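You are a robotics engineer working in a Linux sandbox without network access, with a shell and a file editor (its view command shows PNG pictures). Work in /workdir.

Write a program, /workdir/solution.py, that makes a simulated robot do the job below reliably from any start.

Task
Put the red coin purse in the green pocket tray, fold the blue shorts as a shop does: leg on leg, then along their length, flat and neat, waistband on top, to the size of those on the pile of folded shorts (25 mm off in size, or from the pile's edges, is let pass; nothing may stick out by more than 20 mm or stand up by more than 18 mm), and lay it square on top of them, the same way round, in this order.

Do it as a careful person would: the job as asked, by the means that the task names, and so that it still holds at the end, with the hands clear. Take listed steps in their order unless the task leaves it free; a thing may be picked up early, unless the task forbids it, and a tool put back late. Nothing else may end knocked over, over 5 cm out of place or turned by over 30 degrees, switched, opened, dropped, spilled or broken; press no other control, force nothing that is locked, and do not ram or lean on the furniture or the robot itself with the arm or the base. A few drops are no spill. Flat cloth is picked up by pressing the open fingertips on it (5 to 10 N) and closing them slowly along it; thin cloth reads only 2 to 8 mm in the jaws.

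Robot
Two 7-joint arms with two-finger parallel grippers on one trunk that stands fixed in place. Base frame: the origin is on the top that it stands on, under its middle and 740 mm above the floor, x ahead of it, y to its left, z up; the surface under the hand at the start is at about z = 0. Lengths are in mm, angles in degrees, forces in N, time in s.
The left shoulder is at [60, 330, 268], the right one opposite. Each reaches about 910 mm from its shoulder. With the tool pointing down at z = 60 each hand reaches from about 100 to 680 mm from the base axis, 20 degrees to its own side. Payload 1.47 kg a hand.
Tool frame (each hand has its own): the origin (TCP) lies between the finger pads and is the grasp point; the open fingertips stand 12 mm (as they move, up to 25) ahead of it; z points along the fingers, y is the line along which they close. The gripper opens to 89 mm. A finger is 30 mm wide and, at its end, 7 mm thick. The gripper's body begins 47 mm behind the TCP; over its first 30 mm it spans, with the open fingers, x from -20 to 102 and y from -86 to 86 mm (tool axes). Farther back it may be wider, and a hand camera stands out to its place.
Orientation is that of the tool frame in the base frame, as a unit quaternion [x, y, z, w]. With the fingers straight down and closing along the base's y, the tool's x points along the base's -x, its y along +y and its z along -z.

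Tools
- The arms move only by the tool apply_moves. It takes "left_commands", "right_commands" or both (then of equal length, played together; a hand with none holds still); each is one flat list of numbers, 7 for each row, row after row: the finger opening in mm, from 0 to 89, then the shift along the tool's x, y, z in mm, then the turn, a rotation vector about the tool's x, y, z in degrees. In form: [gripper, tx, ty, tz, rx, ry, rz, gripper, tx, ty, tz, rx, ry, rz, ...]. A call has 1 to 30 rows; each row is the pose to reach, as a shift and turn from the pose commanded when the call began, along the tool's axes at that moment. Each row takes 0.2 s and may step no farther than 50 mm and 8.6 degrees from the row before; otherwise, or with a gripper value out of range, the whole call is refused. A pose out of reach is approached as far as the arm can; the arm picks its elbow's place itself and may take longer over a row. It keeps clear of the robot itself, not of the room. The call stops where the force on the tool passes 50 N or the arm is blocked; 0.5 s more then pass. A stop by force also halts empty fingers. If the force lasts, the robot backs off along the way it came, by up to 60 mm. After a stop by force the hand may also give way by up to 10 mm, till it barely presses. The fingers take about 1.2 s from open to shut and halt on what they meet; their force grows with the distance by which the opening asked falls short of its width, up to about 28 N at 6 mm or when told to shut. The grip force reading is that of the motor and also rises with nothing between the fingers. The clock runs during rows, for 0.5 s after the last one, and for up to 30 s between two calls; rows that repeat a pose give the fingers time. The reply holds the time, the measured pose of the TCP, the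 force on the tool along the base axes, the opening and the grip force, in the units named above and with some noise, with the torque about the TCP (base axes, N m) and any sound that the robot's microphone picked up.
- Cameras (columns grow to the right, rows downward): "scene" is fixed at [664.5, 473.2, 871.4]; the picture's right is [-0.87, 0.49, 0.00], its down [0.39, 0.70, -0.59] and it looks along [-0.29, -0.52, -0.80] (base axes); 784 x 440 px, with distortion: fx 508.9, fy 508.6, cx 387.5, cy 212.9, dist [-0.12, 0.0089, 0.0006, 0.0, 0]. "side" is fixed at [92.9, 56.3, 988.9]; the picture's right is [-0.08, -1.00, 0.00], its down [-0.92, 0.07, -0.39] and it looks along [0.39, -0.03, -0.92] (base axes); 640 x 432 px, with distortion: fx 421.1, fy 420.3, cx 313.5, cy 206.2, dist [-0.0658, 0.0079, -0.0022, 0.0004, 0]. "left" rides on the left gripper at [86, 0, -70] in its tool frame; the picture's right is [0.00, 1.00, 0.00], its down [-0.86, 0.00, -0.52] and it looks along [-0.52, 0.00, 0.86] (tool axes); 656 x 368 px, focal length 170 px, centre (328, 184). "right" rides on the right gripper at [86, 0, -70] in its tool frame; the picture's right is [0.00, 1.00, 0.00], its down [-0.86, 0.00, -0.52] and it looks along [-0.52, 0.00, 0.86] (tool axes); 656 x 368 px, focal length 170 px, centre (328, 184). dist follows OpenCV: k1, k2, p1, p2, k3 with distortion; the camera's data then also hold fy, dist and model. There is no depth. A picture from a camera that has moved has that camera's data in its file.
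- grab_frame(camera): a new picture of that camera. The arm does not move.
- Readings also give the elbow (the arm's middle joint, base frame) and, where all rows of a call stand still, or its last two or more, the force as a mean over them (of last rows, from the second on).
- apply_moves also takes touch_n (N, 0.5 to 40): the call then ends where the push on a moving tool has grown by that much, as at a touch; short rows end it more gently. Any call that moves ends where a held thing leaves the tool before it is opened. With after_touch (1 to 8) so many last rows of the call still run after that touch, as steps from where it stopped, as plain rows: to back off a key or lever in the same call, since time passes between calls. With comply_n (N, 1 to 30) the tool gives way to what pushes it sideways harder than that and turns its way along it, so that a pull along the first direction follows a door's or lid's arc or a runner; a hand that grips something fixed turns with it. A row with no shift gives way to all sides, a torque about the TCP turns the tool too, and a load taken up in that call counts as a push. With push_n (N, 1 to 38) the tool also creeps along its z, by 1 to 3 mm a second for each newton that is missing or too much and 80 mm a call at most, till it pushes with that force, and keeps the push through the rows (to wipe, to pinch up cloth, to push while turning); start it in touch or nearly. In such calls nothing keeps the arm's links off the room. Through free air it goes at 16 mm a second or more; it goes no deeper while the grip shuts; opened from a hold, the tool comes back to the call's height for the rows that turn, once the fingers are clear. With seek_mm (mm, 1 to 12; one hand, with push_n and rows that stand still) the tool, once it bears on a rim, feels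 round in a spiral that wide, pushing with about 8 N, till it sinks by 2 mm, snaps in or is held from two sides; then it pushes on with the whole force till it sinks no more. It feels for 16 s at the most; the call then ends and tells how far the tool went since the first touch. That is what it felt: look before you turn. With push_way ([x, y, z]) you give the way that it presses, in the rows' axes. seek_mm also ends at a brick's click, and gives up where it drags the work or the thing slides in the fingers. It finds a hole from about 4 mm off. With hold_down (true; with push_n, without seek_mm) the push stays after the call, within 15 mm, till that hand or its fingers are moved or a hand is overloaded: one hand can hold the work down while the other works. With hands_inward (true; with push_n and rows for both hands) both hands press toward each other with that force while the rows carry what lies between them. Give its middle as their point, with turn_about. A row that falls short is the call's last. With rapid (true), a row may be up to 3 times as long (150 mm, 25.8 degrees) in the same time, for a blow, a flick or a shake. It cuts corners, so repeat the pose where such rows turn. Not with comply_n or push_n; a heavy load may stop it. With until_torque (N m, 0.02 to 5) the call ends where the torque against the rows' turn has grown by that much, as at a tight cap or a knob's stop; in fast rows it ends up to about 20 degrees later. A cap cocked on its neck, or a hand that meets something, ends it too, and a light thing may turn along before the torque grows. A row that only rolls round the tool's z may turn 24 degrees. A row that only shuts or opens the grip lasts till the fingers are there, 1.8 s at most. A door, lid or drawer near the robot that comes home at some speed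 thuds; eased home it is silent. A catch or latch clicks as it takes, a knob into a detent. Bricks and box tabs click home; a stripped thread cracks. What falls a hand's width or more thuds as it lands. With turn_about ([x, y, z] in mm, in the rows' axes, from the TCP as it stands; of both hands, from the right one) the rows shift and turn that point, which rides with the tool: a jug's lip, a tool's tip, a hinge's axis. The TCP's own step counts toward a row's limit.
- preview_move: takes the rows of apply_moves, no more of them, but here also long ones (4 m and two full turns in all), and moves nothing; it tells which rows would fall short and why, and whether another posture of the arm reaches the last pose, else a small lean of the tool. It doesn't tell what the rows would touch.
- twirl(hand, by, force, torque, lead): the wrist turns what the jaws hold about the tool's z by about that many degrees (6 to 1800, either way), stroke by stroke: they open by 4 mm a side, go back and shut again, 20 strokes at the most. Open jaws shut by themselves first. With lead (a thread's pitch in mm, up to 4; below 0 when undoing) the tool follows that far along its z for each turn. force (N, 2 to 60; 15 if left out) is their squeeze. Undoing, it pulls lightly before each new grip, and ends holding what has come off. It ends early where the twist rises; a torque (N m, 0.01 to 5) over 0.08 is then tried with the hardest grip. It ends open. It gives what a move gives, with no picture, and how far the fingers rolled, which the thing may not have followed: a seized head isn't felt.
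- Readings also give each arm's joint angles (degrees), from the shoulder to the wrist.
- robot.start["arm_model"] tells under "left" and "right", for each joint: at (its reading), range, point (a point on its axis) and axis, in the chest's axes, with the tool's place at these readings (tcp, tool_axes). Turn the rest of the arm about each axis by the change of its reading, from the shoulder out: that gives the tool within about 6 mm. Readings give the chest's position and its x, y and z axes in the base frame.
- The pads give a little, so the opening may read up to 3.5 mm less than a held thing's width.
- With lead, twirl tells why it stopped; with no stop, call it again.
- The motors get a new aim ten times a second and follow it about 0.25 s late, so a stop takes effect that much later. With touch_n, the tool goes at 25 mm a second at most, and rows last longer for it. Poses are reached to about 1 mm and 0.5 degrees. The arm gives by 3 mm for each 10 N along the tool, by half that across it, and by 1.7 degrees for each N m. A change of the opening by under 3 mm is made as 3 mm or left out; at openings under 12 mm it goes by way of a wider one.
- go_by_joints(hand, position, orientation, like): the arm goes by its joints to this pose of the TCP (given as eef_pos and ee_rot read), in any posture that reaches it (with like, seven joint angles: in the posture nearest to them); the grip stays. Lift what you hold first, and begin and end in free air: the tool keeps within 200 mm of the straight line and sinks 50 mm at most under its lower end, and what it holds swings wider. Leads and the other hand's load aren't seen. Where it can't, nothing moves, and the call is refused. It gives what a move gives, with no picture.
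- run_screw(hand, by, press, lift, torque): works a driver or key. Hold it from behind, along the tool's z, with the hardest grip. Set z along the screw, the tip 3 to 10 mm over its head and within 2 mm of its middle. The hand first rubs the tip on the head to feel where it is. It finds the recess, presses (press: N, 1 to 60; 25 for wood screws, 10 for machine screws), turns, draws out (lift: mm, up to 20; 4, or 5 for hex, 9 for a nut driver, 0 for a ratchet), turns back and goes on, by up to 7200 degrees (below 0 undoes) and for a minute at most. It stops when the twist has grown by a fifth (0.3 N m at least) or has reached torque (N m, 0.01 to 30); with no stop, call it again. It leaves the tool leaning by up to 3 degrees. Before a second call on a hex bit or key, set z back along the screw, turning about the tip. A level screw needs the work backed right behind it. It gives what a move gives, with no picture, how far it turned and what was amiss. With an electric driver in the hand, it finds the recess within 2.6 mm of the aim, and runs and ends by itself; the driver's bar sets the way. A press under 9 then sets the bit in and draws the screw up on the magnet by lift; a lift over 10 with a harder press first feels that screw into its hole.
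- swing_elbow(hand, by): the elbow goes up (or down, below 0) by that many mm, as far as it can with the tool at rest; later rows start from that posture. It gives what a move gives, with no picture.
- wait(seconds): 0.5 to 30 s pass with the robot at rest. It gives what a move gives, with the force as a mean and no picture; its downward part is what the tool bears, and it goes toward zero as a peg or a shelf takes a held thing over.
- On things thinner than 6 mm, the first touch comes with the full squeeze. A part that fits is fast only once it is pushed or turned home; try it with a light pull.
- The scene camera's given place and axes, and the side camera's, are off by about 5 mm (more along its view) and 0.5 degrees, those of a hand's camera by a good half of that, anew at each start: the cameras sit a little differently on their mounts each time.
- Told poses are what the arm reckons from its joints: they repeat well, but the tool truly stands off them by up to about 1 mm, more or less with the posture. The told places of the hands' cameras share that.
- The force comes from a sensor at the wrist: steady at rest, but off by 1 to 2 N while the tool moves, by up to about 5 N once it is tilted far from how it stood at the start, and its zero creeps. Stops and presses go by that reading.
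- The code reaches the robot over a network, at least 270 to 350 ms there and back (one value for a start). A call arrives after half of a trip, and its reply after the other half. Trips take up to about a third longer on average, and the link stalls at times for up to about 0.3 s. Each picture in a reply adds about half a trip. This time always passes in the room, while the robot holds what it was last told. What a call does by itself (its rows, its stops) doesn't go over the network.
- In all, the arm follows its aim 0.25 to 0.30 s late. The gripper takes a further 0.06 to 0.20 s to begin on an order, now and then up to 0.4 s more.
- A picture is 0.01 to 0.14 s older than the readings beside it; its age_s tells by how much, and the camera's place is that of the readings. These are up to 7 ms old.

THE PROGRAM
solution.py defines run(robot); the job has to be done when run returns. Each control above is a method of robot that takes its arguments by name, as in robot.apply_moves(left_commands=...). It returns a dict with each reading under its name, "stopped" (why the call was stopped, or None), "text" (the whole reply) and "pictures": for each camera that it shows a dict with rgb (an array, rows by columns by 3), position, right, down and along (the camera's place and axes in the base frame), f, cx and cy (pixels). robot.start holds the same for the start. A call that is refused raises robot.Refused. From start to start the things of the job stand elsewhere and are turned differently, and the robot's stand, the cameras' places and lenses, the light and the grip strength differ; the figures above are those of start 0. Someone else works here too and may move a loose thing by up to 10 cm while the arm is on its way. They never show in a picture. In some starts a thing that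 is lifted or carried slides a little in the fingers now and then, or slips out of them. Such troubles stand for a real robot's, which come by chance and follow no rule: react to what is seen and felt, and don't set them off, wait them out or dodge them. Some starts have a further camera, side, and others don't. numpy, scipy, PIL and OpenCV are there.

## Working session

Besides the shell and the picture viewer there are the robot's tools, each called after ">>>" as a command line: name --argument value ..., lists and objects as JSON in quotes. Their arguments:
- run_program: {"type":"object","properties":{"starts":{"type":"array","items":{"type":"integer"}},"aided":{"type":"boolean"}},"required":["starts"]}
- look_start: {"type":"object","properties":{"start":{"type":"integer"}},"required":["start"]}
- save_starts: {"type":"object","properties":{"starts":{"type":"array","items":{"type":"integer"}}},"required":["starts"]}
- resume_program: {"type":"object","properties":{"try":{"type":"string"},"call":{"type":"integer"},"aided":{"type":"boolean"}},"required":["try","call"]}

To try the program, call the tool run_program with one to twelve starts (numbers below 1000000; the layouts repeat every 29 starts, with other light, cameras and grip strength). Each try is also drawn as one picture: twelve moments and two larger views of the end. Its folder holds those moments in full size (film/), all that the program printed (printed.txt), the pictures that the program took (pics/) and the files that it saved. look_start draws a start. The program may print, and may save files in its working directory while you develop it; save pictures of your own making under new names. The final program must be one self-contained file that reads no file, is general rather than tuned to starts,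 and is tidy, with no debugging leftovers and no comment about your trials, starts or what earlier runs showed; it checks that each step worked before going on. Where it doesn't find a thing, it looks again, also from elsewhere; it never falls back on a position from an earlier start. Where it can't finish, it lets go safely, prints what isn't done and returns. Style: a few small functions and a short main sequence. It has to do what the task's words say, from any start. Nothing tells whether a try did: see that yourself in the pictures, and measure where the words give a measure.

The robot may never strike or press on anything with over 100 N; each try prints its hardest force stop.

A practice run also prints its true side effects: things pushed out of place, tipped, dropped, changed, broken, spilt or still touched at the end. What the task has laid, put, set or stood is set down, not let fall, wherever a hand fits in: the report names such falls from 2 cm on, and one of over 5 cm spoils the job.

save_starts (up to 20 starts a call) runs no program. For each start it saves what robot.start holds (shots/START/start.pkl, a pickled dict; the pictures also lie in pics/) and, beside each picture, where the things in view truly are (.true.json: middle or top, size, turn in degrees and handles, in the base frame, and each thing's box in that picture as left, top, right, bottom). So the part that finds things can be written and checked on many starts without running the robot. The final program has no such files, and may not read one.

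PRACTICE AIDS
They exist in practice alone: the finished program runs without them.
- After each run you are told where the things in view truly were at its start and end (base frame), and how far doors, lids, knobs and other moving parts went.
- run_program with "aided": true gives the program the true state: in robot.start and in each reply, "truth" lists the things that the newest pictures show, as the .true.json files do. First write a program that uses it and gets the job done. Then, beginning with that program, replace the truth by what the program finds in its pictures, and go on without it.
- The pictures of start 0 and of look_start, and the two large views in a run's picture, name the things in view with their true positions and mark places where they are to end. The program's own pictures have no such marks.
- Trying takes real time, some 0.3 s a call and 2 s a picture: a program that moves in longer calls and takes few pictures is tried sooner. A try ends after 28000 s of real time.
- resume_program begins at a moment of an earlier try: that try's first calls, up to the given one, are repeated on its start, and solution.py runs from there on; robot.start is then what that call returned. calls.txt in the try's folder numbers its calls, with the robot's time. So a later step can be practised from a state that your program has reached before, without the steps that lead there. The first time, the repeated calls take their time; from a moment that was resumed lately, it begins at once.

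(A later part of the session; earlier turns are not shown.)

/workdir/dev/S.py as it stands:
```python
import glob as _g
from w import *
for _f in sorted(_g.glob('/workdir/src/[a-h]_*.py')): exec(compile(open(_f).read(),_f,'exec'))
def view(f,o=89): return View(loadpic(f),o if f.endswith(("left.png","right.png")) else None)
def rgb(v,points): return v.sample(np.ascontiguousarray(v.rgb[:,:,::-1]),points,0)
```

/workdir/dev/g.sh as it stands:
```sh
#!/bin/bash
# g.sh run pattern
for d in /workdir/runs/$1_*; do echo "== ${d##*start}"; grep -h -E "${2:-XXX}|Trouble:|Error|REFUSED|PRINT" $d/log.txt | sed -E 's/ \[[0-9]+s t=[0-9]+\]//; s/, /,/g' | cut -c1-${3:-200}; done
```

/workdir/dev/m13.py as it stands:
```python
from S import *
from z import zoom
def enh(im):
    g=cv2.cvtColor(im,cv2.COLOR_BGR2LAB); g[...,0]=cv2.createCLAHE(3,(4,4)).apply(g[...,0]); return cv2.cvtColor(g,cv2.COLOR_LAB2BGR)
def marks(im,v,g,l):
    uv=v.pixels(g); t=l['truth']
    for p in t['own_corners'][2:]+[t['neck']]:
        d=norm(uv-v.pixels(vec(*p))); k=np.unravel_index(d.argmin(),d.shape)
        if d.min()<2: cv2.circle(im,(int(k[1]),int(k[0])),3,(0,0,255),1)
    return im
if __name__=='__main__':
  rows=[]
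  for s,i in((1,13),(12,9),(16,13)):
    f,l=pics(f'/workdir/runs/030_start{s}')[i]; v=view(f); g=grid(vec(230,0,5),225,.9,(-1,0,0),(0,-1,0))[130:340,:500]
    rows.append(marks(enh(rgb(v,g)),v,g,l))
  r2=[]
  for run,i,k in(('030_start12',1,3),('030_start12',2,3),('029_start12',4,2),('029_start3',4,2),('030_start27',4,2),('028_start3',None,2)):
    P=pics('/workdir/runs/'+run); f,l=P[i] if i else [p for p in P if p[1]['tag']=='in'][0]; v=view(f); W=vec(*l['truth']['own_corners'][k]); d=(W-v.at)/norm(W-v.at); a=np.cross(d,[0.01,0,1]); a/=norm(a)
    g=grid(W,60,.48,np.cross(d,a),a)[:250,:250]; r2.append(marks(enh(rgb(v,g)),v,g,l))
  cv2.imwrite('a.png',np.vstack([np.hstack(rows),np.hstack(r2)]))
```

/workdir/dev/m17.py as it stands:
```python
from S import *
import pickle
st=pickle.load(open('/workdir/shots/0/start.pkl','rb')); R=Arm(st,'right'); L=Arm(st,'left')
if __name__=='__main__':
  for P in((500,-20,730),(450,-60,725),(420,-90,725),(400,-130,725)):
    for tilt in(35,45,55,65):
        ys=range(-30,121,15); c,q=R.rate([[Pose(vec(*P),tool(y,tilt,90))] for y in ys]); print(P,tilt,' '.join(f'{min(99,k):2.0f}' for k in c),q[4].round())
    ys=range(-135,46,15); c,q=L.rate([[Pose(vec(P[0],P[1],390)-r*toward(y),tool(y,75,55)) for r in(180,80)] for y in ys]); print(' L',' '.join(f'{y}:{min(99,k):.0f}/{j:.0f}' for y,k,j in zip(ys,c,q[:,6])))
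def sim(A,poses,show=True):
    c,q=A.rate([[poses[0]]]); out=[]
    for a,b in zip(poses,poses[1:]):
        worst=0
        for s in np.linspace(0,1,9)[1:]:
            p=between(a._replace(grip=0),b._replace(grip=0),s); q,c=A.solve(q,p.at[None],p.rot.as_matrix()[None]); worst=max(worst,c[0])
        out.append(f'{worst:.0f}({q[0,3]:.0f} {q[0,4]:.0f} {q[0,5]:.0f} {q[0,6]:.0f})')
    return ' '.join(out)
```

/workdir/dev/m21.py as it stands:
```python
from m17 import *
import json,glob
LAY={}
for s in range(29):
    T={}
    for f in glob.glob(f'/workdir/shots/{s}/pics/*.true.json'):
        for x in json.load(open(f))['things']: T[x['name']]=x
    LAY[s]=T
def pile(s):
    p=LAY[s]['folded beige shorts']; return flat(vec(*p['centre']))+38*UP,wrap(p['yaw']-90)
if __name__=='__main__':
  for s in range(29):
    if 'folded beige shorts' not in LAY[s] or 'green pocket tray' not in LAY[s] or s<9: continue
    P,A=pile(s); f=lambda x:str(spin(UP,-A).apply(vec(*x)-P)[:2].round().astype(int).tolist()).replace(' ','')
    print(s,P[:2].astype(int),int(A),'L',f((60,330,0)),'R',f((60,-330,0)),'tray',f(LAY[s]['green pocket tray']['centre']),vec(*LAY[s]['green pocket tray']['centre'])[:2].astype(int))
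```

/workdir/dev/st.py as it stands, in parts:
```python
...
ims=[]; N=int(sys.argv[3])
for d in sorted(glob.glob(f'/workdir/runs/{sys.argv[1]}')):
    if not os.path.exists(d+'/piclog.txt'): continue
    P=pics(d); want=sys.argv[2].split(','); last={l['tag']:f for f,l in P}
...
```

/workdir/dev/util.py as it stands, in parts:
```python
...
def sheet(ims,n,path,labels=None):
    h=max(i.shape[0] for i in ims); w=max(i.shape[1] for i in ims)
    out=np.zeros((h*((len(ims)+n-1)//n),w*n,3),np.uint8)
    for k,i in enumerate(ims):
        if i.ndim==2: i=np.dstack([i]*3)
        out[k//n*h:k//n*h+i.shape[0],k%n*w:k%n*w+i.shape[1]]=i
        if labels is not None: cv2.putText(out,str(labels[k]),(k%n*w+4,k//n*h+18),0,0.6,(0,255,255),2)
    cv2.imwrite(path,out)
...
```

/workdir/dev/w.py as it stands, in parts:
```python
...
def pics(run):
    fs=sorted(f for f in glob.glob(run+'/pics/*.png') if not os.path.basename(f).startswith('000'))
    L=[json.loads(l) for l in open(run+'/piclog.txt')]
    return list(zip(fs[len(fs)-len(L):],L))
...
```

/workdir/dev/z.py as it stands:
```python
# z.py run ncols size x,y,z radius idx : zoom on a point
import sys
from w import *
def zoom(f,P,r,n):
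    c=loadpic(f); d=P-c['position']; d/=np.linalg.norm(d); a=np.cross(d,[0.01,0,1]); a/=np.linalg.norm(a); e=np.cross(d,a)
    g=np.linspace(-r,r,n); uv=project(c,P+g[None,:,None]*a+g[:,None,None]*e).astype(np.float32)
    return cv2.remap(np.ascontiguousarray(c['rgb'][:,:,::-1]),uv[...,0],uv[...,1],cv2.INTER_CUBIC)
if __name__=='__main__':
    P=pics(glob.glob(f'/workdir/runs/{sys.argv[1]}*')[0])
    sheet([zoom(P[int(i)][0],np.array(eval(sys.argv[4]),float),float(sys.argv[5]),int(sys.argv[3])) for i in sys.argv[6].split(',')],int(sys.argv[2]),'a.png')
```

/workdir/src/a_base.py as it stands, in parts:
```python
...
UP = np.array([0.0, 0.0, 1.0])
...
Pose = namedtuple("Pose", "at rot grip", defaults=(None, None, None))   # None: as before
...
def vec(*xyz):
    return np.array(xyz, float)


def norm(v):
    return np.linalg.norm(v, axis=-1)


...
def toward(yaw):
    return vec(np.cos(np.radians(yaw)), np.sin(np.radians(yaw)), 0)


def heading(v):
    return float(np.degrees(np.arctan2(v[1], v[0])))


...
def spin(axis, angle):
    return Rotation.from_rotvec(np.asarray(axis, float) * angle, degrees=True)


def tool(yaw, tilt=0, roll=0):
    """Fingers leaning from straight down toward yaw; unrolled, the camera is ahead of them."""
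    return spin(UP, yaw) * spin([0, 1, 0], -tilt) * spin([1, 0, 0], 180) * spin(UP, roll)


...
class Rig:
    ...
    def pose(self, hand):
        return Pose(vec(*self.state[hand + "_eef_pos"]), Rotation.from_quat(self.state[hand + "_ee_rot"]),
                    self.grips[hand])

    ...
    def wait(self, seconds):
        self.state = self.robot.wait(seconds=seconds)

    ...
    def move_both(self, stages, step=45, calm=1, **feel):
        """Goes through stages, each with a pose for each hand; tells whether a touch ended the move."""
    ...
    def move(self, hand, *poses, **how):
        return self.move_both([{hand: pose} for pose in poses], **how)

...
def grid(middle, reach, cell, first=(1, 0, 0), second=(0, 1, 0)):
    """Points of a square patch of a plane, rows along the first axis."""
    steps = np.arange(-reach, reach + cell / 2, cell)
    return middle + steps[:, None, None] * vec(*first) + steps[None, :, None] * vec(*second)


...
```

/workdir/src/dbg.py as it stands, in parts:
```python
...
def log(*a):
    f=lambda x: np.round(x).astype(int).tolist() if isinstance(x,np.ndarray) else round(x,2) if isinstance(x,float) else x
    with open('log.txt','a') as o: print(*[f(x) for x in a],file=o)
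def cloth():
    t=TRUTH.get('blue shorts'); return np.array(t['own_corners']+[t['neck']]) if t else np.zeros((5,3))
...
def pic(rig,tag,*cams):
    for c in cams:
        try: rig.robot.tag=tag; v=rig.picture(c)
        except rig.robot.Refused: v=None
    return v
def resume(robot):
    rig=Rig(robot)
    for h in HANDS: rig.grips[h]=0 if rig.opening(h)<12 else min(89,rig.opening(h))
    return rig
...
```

View /workdir/dev/a.png

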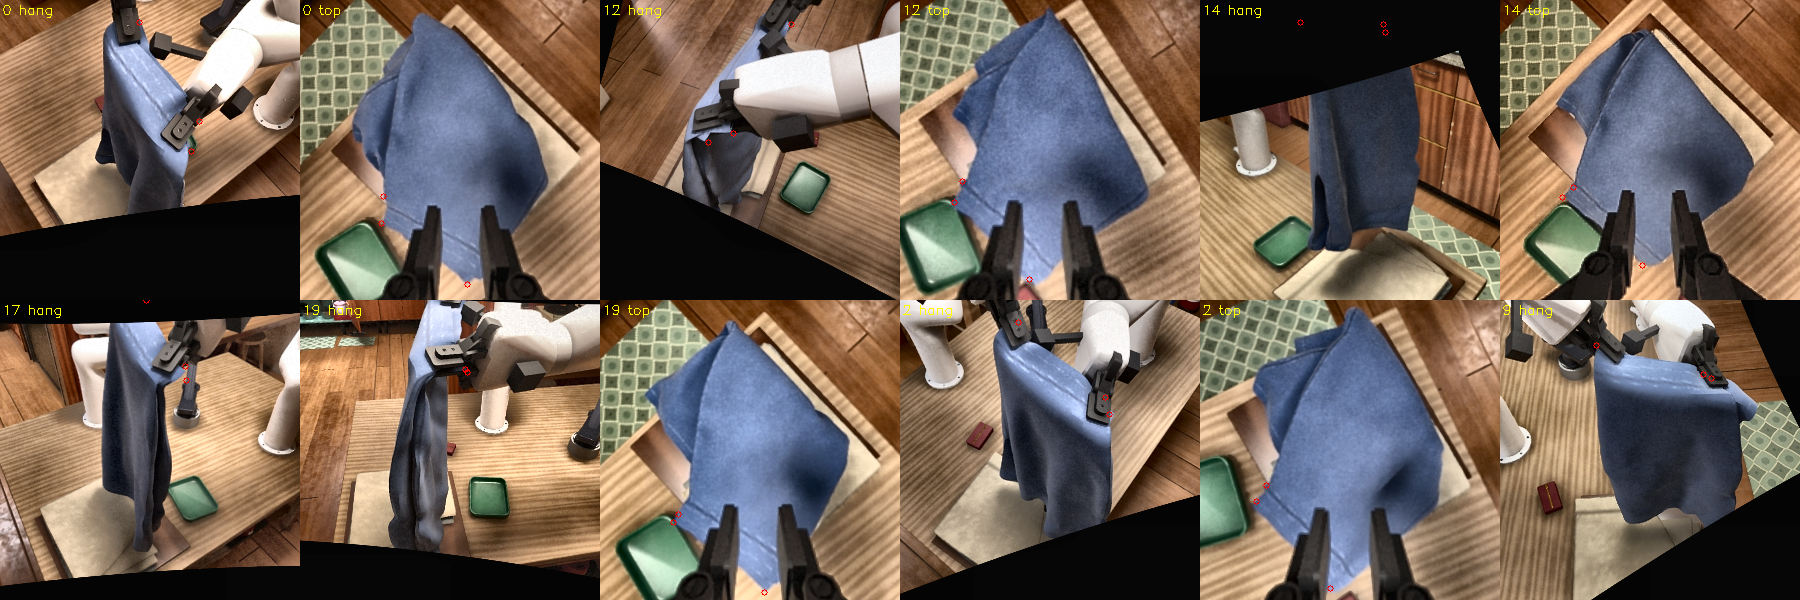

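```bash
cd /workdir/dev; cat > en.py <<'E'
# en.py runs N cols [noside] : end state in the pile's frame
import sys
from m13 import *
from m21 import LAY,pile
PX={9:(vec(551,-325,38),-46)}
ims=[]; N=int(sys.argv[2])
for d in sorted(glob.glob(f'/workdir/runs/{sys.argv[1]}')):
    if not os.path.exists(d+'/piclog.txt'): continue
    s=int(d.split('start')[1])%29; P,A=PX.get(s) or pile(s)
    for f,l in pics(d):
        if l['tag'] not in('top','end') or (l['tag']=='end' and len(sys.argv)>4): continue
        v=view(f)
        if l['tag']=='top': g=grid(P+12*UP,215,430/N,-toward(A),-toward(A+90))[:N,:N]
        else: e=(P-v.at)/norm(P-v.at); a=np.cross(e,[0.01,0,1]); a/=norm(a); g=grid(P,215,430/N,np.cross(e,a),a)[:N,:N]
        im=enh(rgb(v,g)); im=marks(im,v,g,l) if l['truth'] else im
        if l['tag']=='top': k=N/430; cv2.rectangle(im,(int((215-149)*k),int((215-137)*k)),(int((215+155)*k),int((215+137)*k)),(0,255,255),1)
        ims.append(cv2.putText(im.copy(),d.split('start')[1]+' '+str(l['truth'] and l['truth']['top_z']),(2,14),0,.45,(0,255,255),1))
sheet(ims,int(sys.argv[3]),'a.png')
E
python3 en.py '067_*' 370 4; cd ../runs; grep -B3 CRASH 067_start1/log.txt | cut -c1-230;  grep -B2 CRASH 067_start20/log.txt | cut -c1-230; for s in 17 9 12 19; do grep -E " run L" 067_start$s/log.txt | sed -E 's/q\([^)]*\)//g' | cut -c1-110; done
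```

```text
#9   pic3 right pick_corner [[320,-421,1],[405,-323,1],[331,-250,6],[208,-336,2],[334,-313,1]] 115.0
#10 [17s t=19] pick_corner R(194 -337 107) o=15.7 F(-0 -0 -0) q(3 -39 44 171 -3 73 137) 
      ! ["right hand out of reach, approached as far as the arm can: row 5 (row 5: the arm would meet the robot's body; short by 35.0 mm and 0.0 degrees)"]
CRASH t - rough.at) < 25 and pick_corner(rig, hand, corner.at, seam, band):
#51 [519s t=137] run L(570 61 420) o=6.4 F(-3 -5 5) q(12 45 26 22 -176 -84 108) R(527 -62 523) o=5.6 F(2 5 -7) q(113 7 -95 77 20 81 106) 
      ! ['left hand out of reach, approached as far as the arm can: row 14 (row 14: joint 5 at its end (1 is at the shoulder); short by 7.0 mm and 1.0 degrees)']
CRASH Traceback (most recent call last):
#75 [714s t=183] run L(551 9 538) o=5.3 F(-15 -7 4)  R(423 -77 577) o=6.3 F(15 7 -7)  
#80 [750s t=193] run L(597 -24 419) o=5.3 F(-0 -0 -2)  R(436 -137 474) o=0.0 F(0 -0 0)  stopped in row 8 (righ
#63 [634s t=148] run L(578 -168 503) o=7.1 F(-14 -7 0)  R(447 -242 543) o=9.3 F(14 6 -3)  
#68 [695s t=158] run L(634 -221 383) o=7.1 F(1 -1 -2)  R(467 -325 425) o=0.0 F(-0 0 -0)  stopped in row 8 (rig
#50 [550s t=129] run L(696 -54 533) o=6.4 F(-13 -2 3)  R(567 -146 580) o=6.0 F(12 2 -6)  
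#55 [613s t=141] run L(750 -236 278) o=4.8 F(-6 -7 -1)  R(626 -370 297) o=6.0 F(5 7 -1)  
#59 [655s t=147] run L(580 -102 65) o=4.8 F(-4 -6 -1)  R(469 -239 73) o=6.0 F(4 6 1)  
#51 [505s t=130] run L(599 -155 502) o=6.0 F(-10 -4 -0)  R(466 -238 544) o=8.0 F(10 4 -2)  
#56 [565s t=142] run L(635 -350 288) o=6.0 F(-8 -11 -2)  R(522 -480 287) o=8.0 F(9 11 0)  
#60 [616s t=150] run L(489 -217 67) o=5.6 F(-7 -10 -1)  R(377 -343 74) o=8.0 F(8 9 1)  
```

View /workdir/dev/a.png

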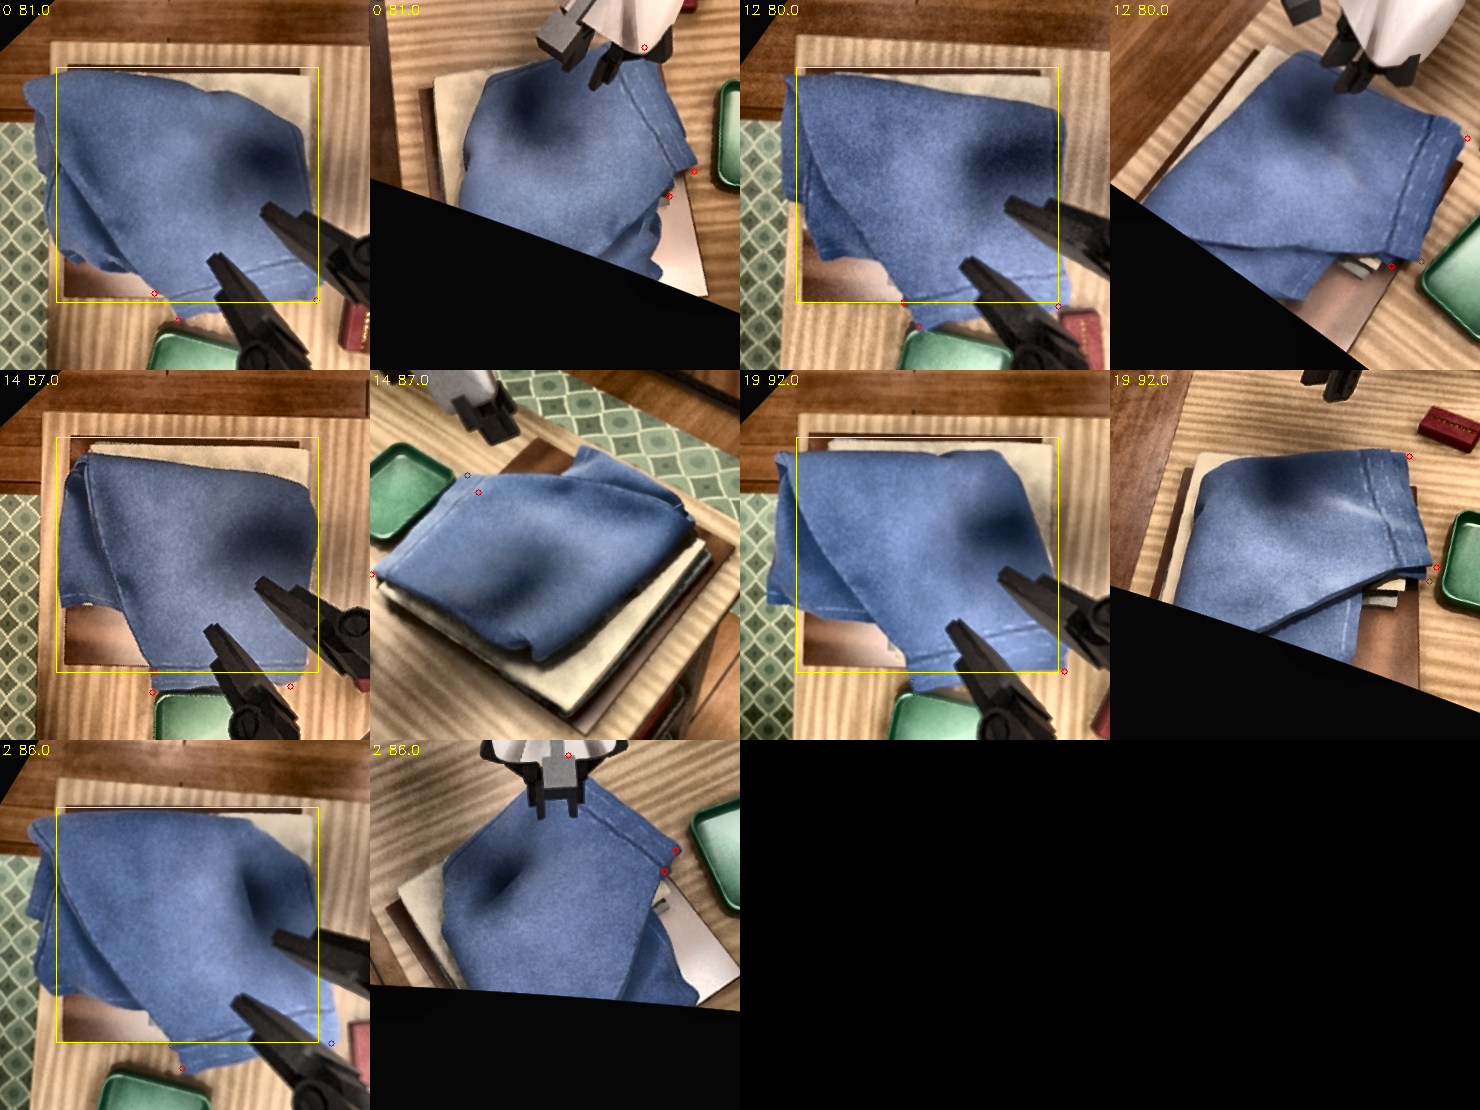

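```bash
cd /workdir/src; grep -h -E "pic[0-9]+ left tent|pic[0-9]+ left zip" ../runs/067_start{0,19,14,12}/log.txt | cut -c1-30; cat > x7.py <<'E'
def run(robot):
    rig=resume(robot); top=rig.pose('right').at; yaw=heading(rig.pose('right').rot.apply([1,0,0]))
    def fork(ahead,below,up=0,grip=None,tilt=76): return {'left':Pose(top+spin(UP,yaw).apply([ahead,0,up-below]),tool(yaw,tilt),grip),'right':Pose(top+up*UP,tool(yaw,up/13))}
    def see(tag):
        pic(rig,'tent','left'); p=rig.pose('left'); log('WW',tag,p.rot.inv().apply(cloth()[2:4]-p.at),spin(UP,-yaw).apply(cloth()[:4]-rig.pose('right').at))
    rig.move_both([fork(-25,120),fork(-25,120,grip=20),fork(-25,120)]); see('in')
    rig.move_both([fork(-25,120,110)],calm=4); see('110')
    rig.move_both([fork(-25,120,240)],calm=4); see('240'); pic(rig,'hang','scene')
    rig.move_both([fork(-25,160,240)],step=10); see('slid')
    rig.move_both([fork(-5,160,240)],step=10); see('fwd')
    rig.move_both([fork(-50,155,240)],step=10); see('back')
    rig.move_both([fork(-80,145,240,tilt=60)],step=10); see('back2'); pic(rig,'hang','scene')
    rig.move_both([fork(-190,125,240,60,tilt=76)],step=20); see('free'); pic(rig,'hang','scene')
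E
./mk x7.py
```

```text
#47   pic12 left tent [[528,-1
#50   pic13 left zip [[528,-13
#47   pic12 left tent [[471,-2
#50   pic13 left zip [[471,-24
#49   pic13 left tent [[520,-1
#52   pic14 left zip [[520,-17
#46   pic12 left tent [[499,-2
#49   pic13 left zip [[497,-20
```

>>> resume_program --try "067_start0" --call 46 --aided true

```text
start 0: the program ran to its end; ended at 117 s after 5 calls; force stops 0; side effects: din shorts is still touched; picture: runs/068_start0/film.png
truly, at the start (base frame, mm): red coin purse middle [443.0, -11.0, 10.0], turned 171.0 degrees; din dish top [364.0, 203.0, 4.0], turned 165.0 degrees; blue shorts middle [676.0, -215.0, 34.0], its own corners (two of the hem, then the upper outer ends) [[723.0, -214.0, 1.0], [683.0, -90.0, 1.0], [582.0, -116.0, 5.0], [592.0, -266.0, 2.0]], the middle of its top edge [638.0, -146.0, 1.0], 18% lying open; green pocket tray middle [364.0, 203.0, 11.0], turned 165.0 degrees; folded beige shorts middle [619.0, 225.0, 30.0], turned 91.0 degrees; folded grey shorts middle [638.0, 239.0, 14.0], turned 88.0 degrees; linen board middle [621.0, 229.0, 3.0], turned 90.0 degrees
truly, at the end (base frame, mm): red coin purse middle [443.0, -11.0, 10.0], turned 171.0 degrees; din dish top [364.0, 203.0, 4.0], turned 165.0 degrees; blue shorts middle [550.0, 55.0, 245.0], its own corners (two of the hem, then the upper outer ends) [[569.0, -38.0, 2.0], [618.0, 106.0, 40.0], [445.0, 40.0, 328.0], [494.0, 16.0, 308.0]], the middle of its top edge [492.0, 40.0, 493.0], 14% lying open; folded beige shorts middle [619.0, 225.0, 30.0], turned 91.0 degrees; green pocket tray middle [364.0, 203.0, 11.0], turned 165.0 degrees; folded grey shorts middle [638.0, 239.0, 14.0], turned 88.0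 degrees; linen board middle [621.0, 229.0, 3.0], turned 90.0 degrees
```

```bash
cd /workdir/dev; ./g.sh 068 "^(WW)" 150; python3 st.py '068_*' tent,hang 300 6
```

```text
== 0
WW in [[-56,-4,-29],[-58,32,18]] [[2,-179,-325],[109,57,-287],[-67,5,-167],[-22,-30,-180]]
WW 110 [[-53,-5,-29],[-61,18,23]] [[6,-147,-435],[109,58,-396],[-67,6,-163],[-18,-17,-184]]
<run_path>.Trouble: a hand could not reach its place
```

View /workdir/dev/a.png

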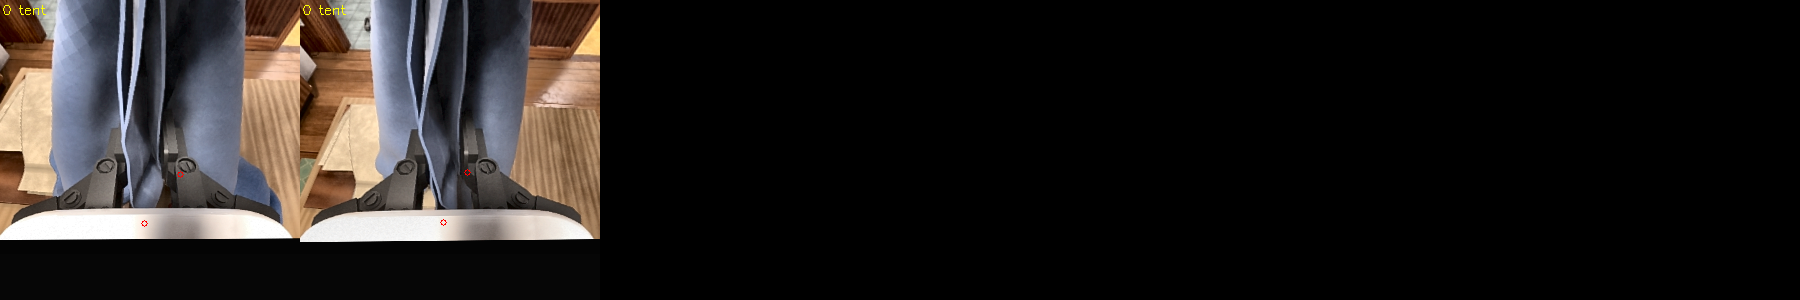

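```bash
cd /workdir/src; cat > x7.py <<'E'
def run(robot):
    rig=resume(robot); top=rig.pose('right').at
    def see(tag):
        pic(rig,'tent','left'); yaw=heading(rig.pose('right').rot.apply([1,0,0])); log('WW',tag,spin(UP,-yaw).apply(cloth()-rig.pose('right').at))
    H=vec(385,-70,565); Y=-72
    rig.move('left',Pose(vec(340,130,300),tool(-30,76)),Pose(H-170*toward(Y)-120*UP,tool(Y,76)))
    rig.move('right',Pose(vec(430,-20,470),tool(-10,0)),Pose(H,tool(Y,-35)),calm=8); rig.wait(3); see('35'); pic(rig,'hang','scene')
    rig.move('right',Pose(H,tool(Y,-58)),calm=4); rig.wait(2); see('58'); pic(rig,'hang','scene')
    rig.move('right',Pose(H-60*UP,tool(Y,-15)),calm=4); rig.wait(2); see('15'); pic(rig,'hang','scene')
    rig.move('right',Pose(H-200*UP,tool(Y,0)),calm=4); rig.wait(1); see('low'); pic(rig,'hang','scene')
E
./mk x7.py
```

```text
(no output)
```

>>> resume_program --try "067_start0" --call 46 --aided true

```text
start 0: the program ran to its end; ended at 135 s after 17 calls; force stops 0; side effects: din shorts is still touched; picture: runs/069_start0/film.png
truly, at the start (base frame, mm): red coin purse middle [443.0, -11.0, 10.0], turned 171.0 degrees; din dish top [364.0, 203.0, 4.0], turned 165.0 degrees; blue shorts middle [676.0, -215.0, 34.0], its own corners (two of the hem, then the upper outer ends) [[723.0, -214.0, 1.0], [683.0, -90.0, 1.0], [582.0, -116.0, 5.0], [592.0, -266.0, 2.0]], the middle of its top edge [638.0, -146.0, 1.0], 18% lying open; green pocket tray middle [364.0, 203.0, 11.0], turned 165.0 degrees; folded beige shorts middle [619.0, 225.0, 30.0], turned 91.0 degrees; folded grey shorts middle [638.0, 239.0, 14.0], turned 88.0 degrees; linen board middle [621.0, 229.0, 3.0], turned 90.0 degrees
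truly, at the end (base frame, mm): red coin purse middle [443.0, -11.0, 10.0], turned 171.0 degrees; din dish top [364.0, 203.0, 4.0], turned 165.0 degrees; blue shorts middle [395.0, -116.0, 132.0], its own corners (two of the hem, then the upper outer ends) [[377.0, -173.0, 1.0], [469.0, -157.0, 2.0], [337.0, -31.0, 196.0], [359.0, -69.0, 178.0]], the middle of its top edge [378.0, -53.0, 366.0], 14% lying open
```

```bash
cd /workdir/dev; ./g.sh 069 "^(WW)" 150; python3 st.py '069_*' tent,hang 330 4
```

```text
== 0
WW 35 [[63,-49,-521],[67,71,-529],[-125,-28,-128],[-75,-47,-160],[-13,-2,13]]
WW 58 [[19,-58,-525],[-1,89,-534],[-119,-60,-113],[-67,-60,-149],[-11,-3,15]]
WW 15 [[94,-42,-503],[108,57,-504],[-76,-43,-157],[-30,-36,-181],[-17,-2,6]]
WW low [[96,-40,-364],[109,52,-362],[-52,-32,-168],[-9,-24,-186],[-18,-2,2]]
```

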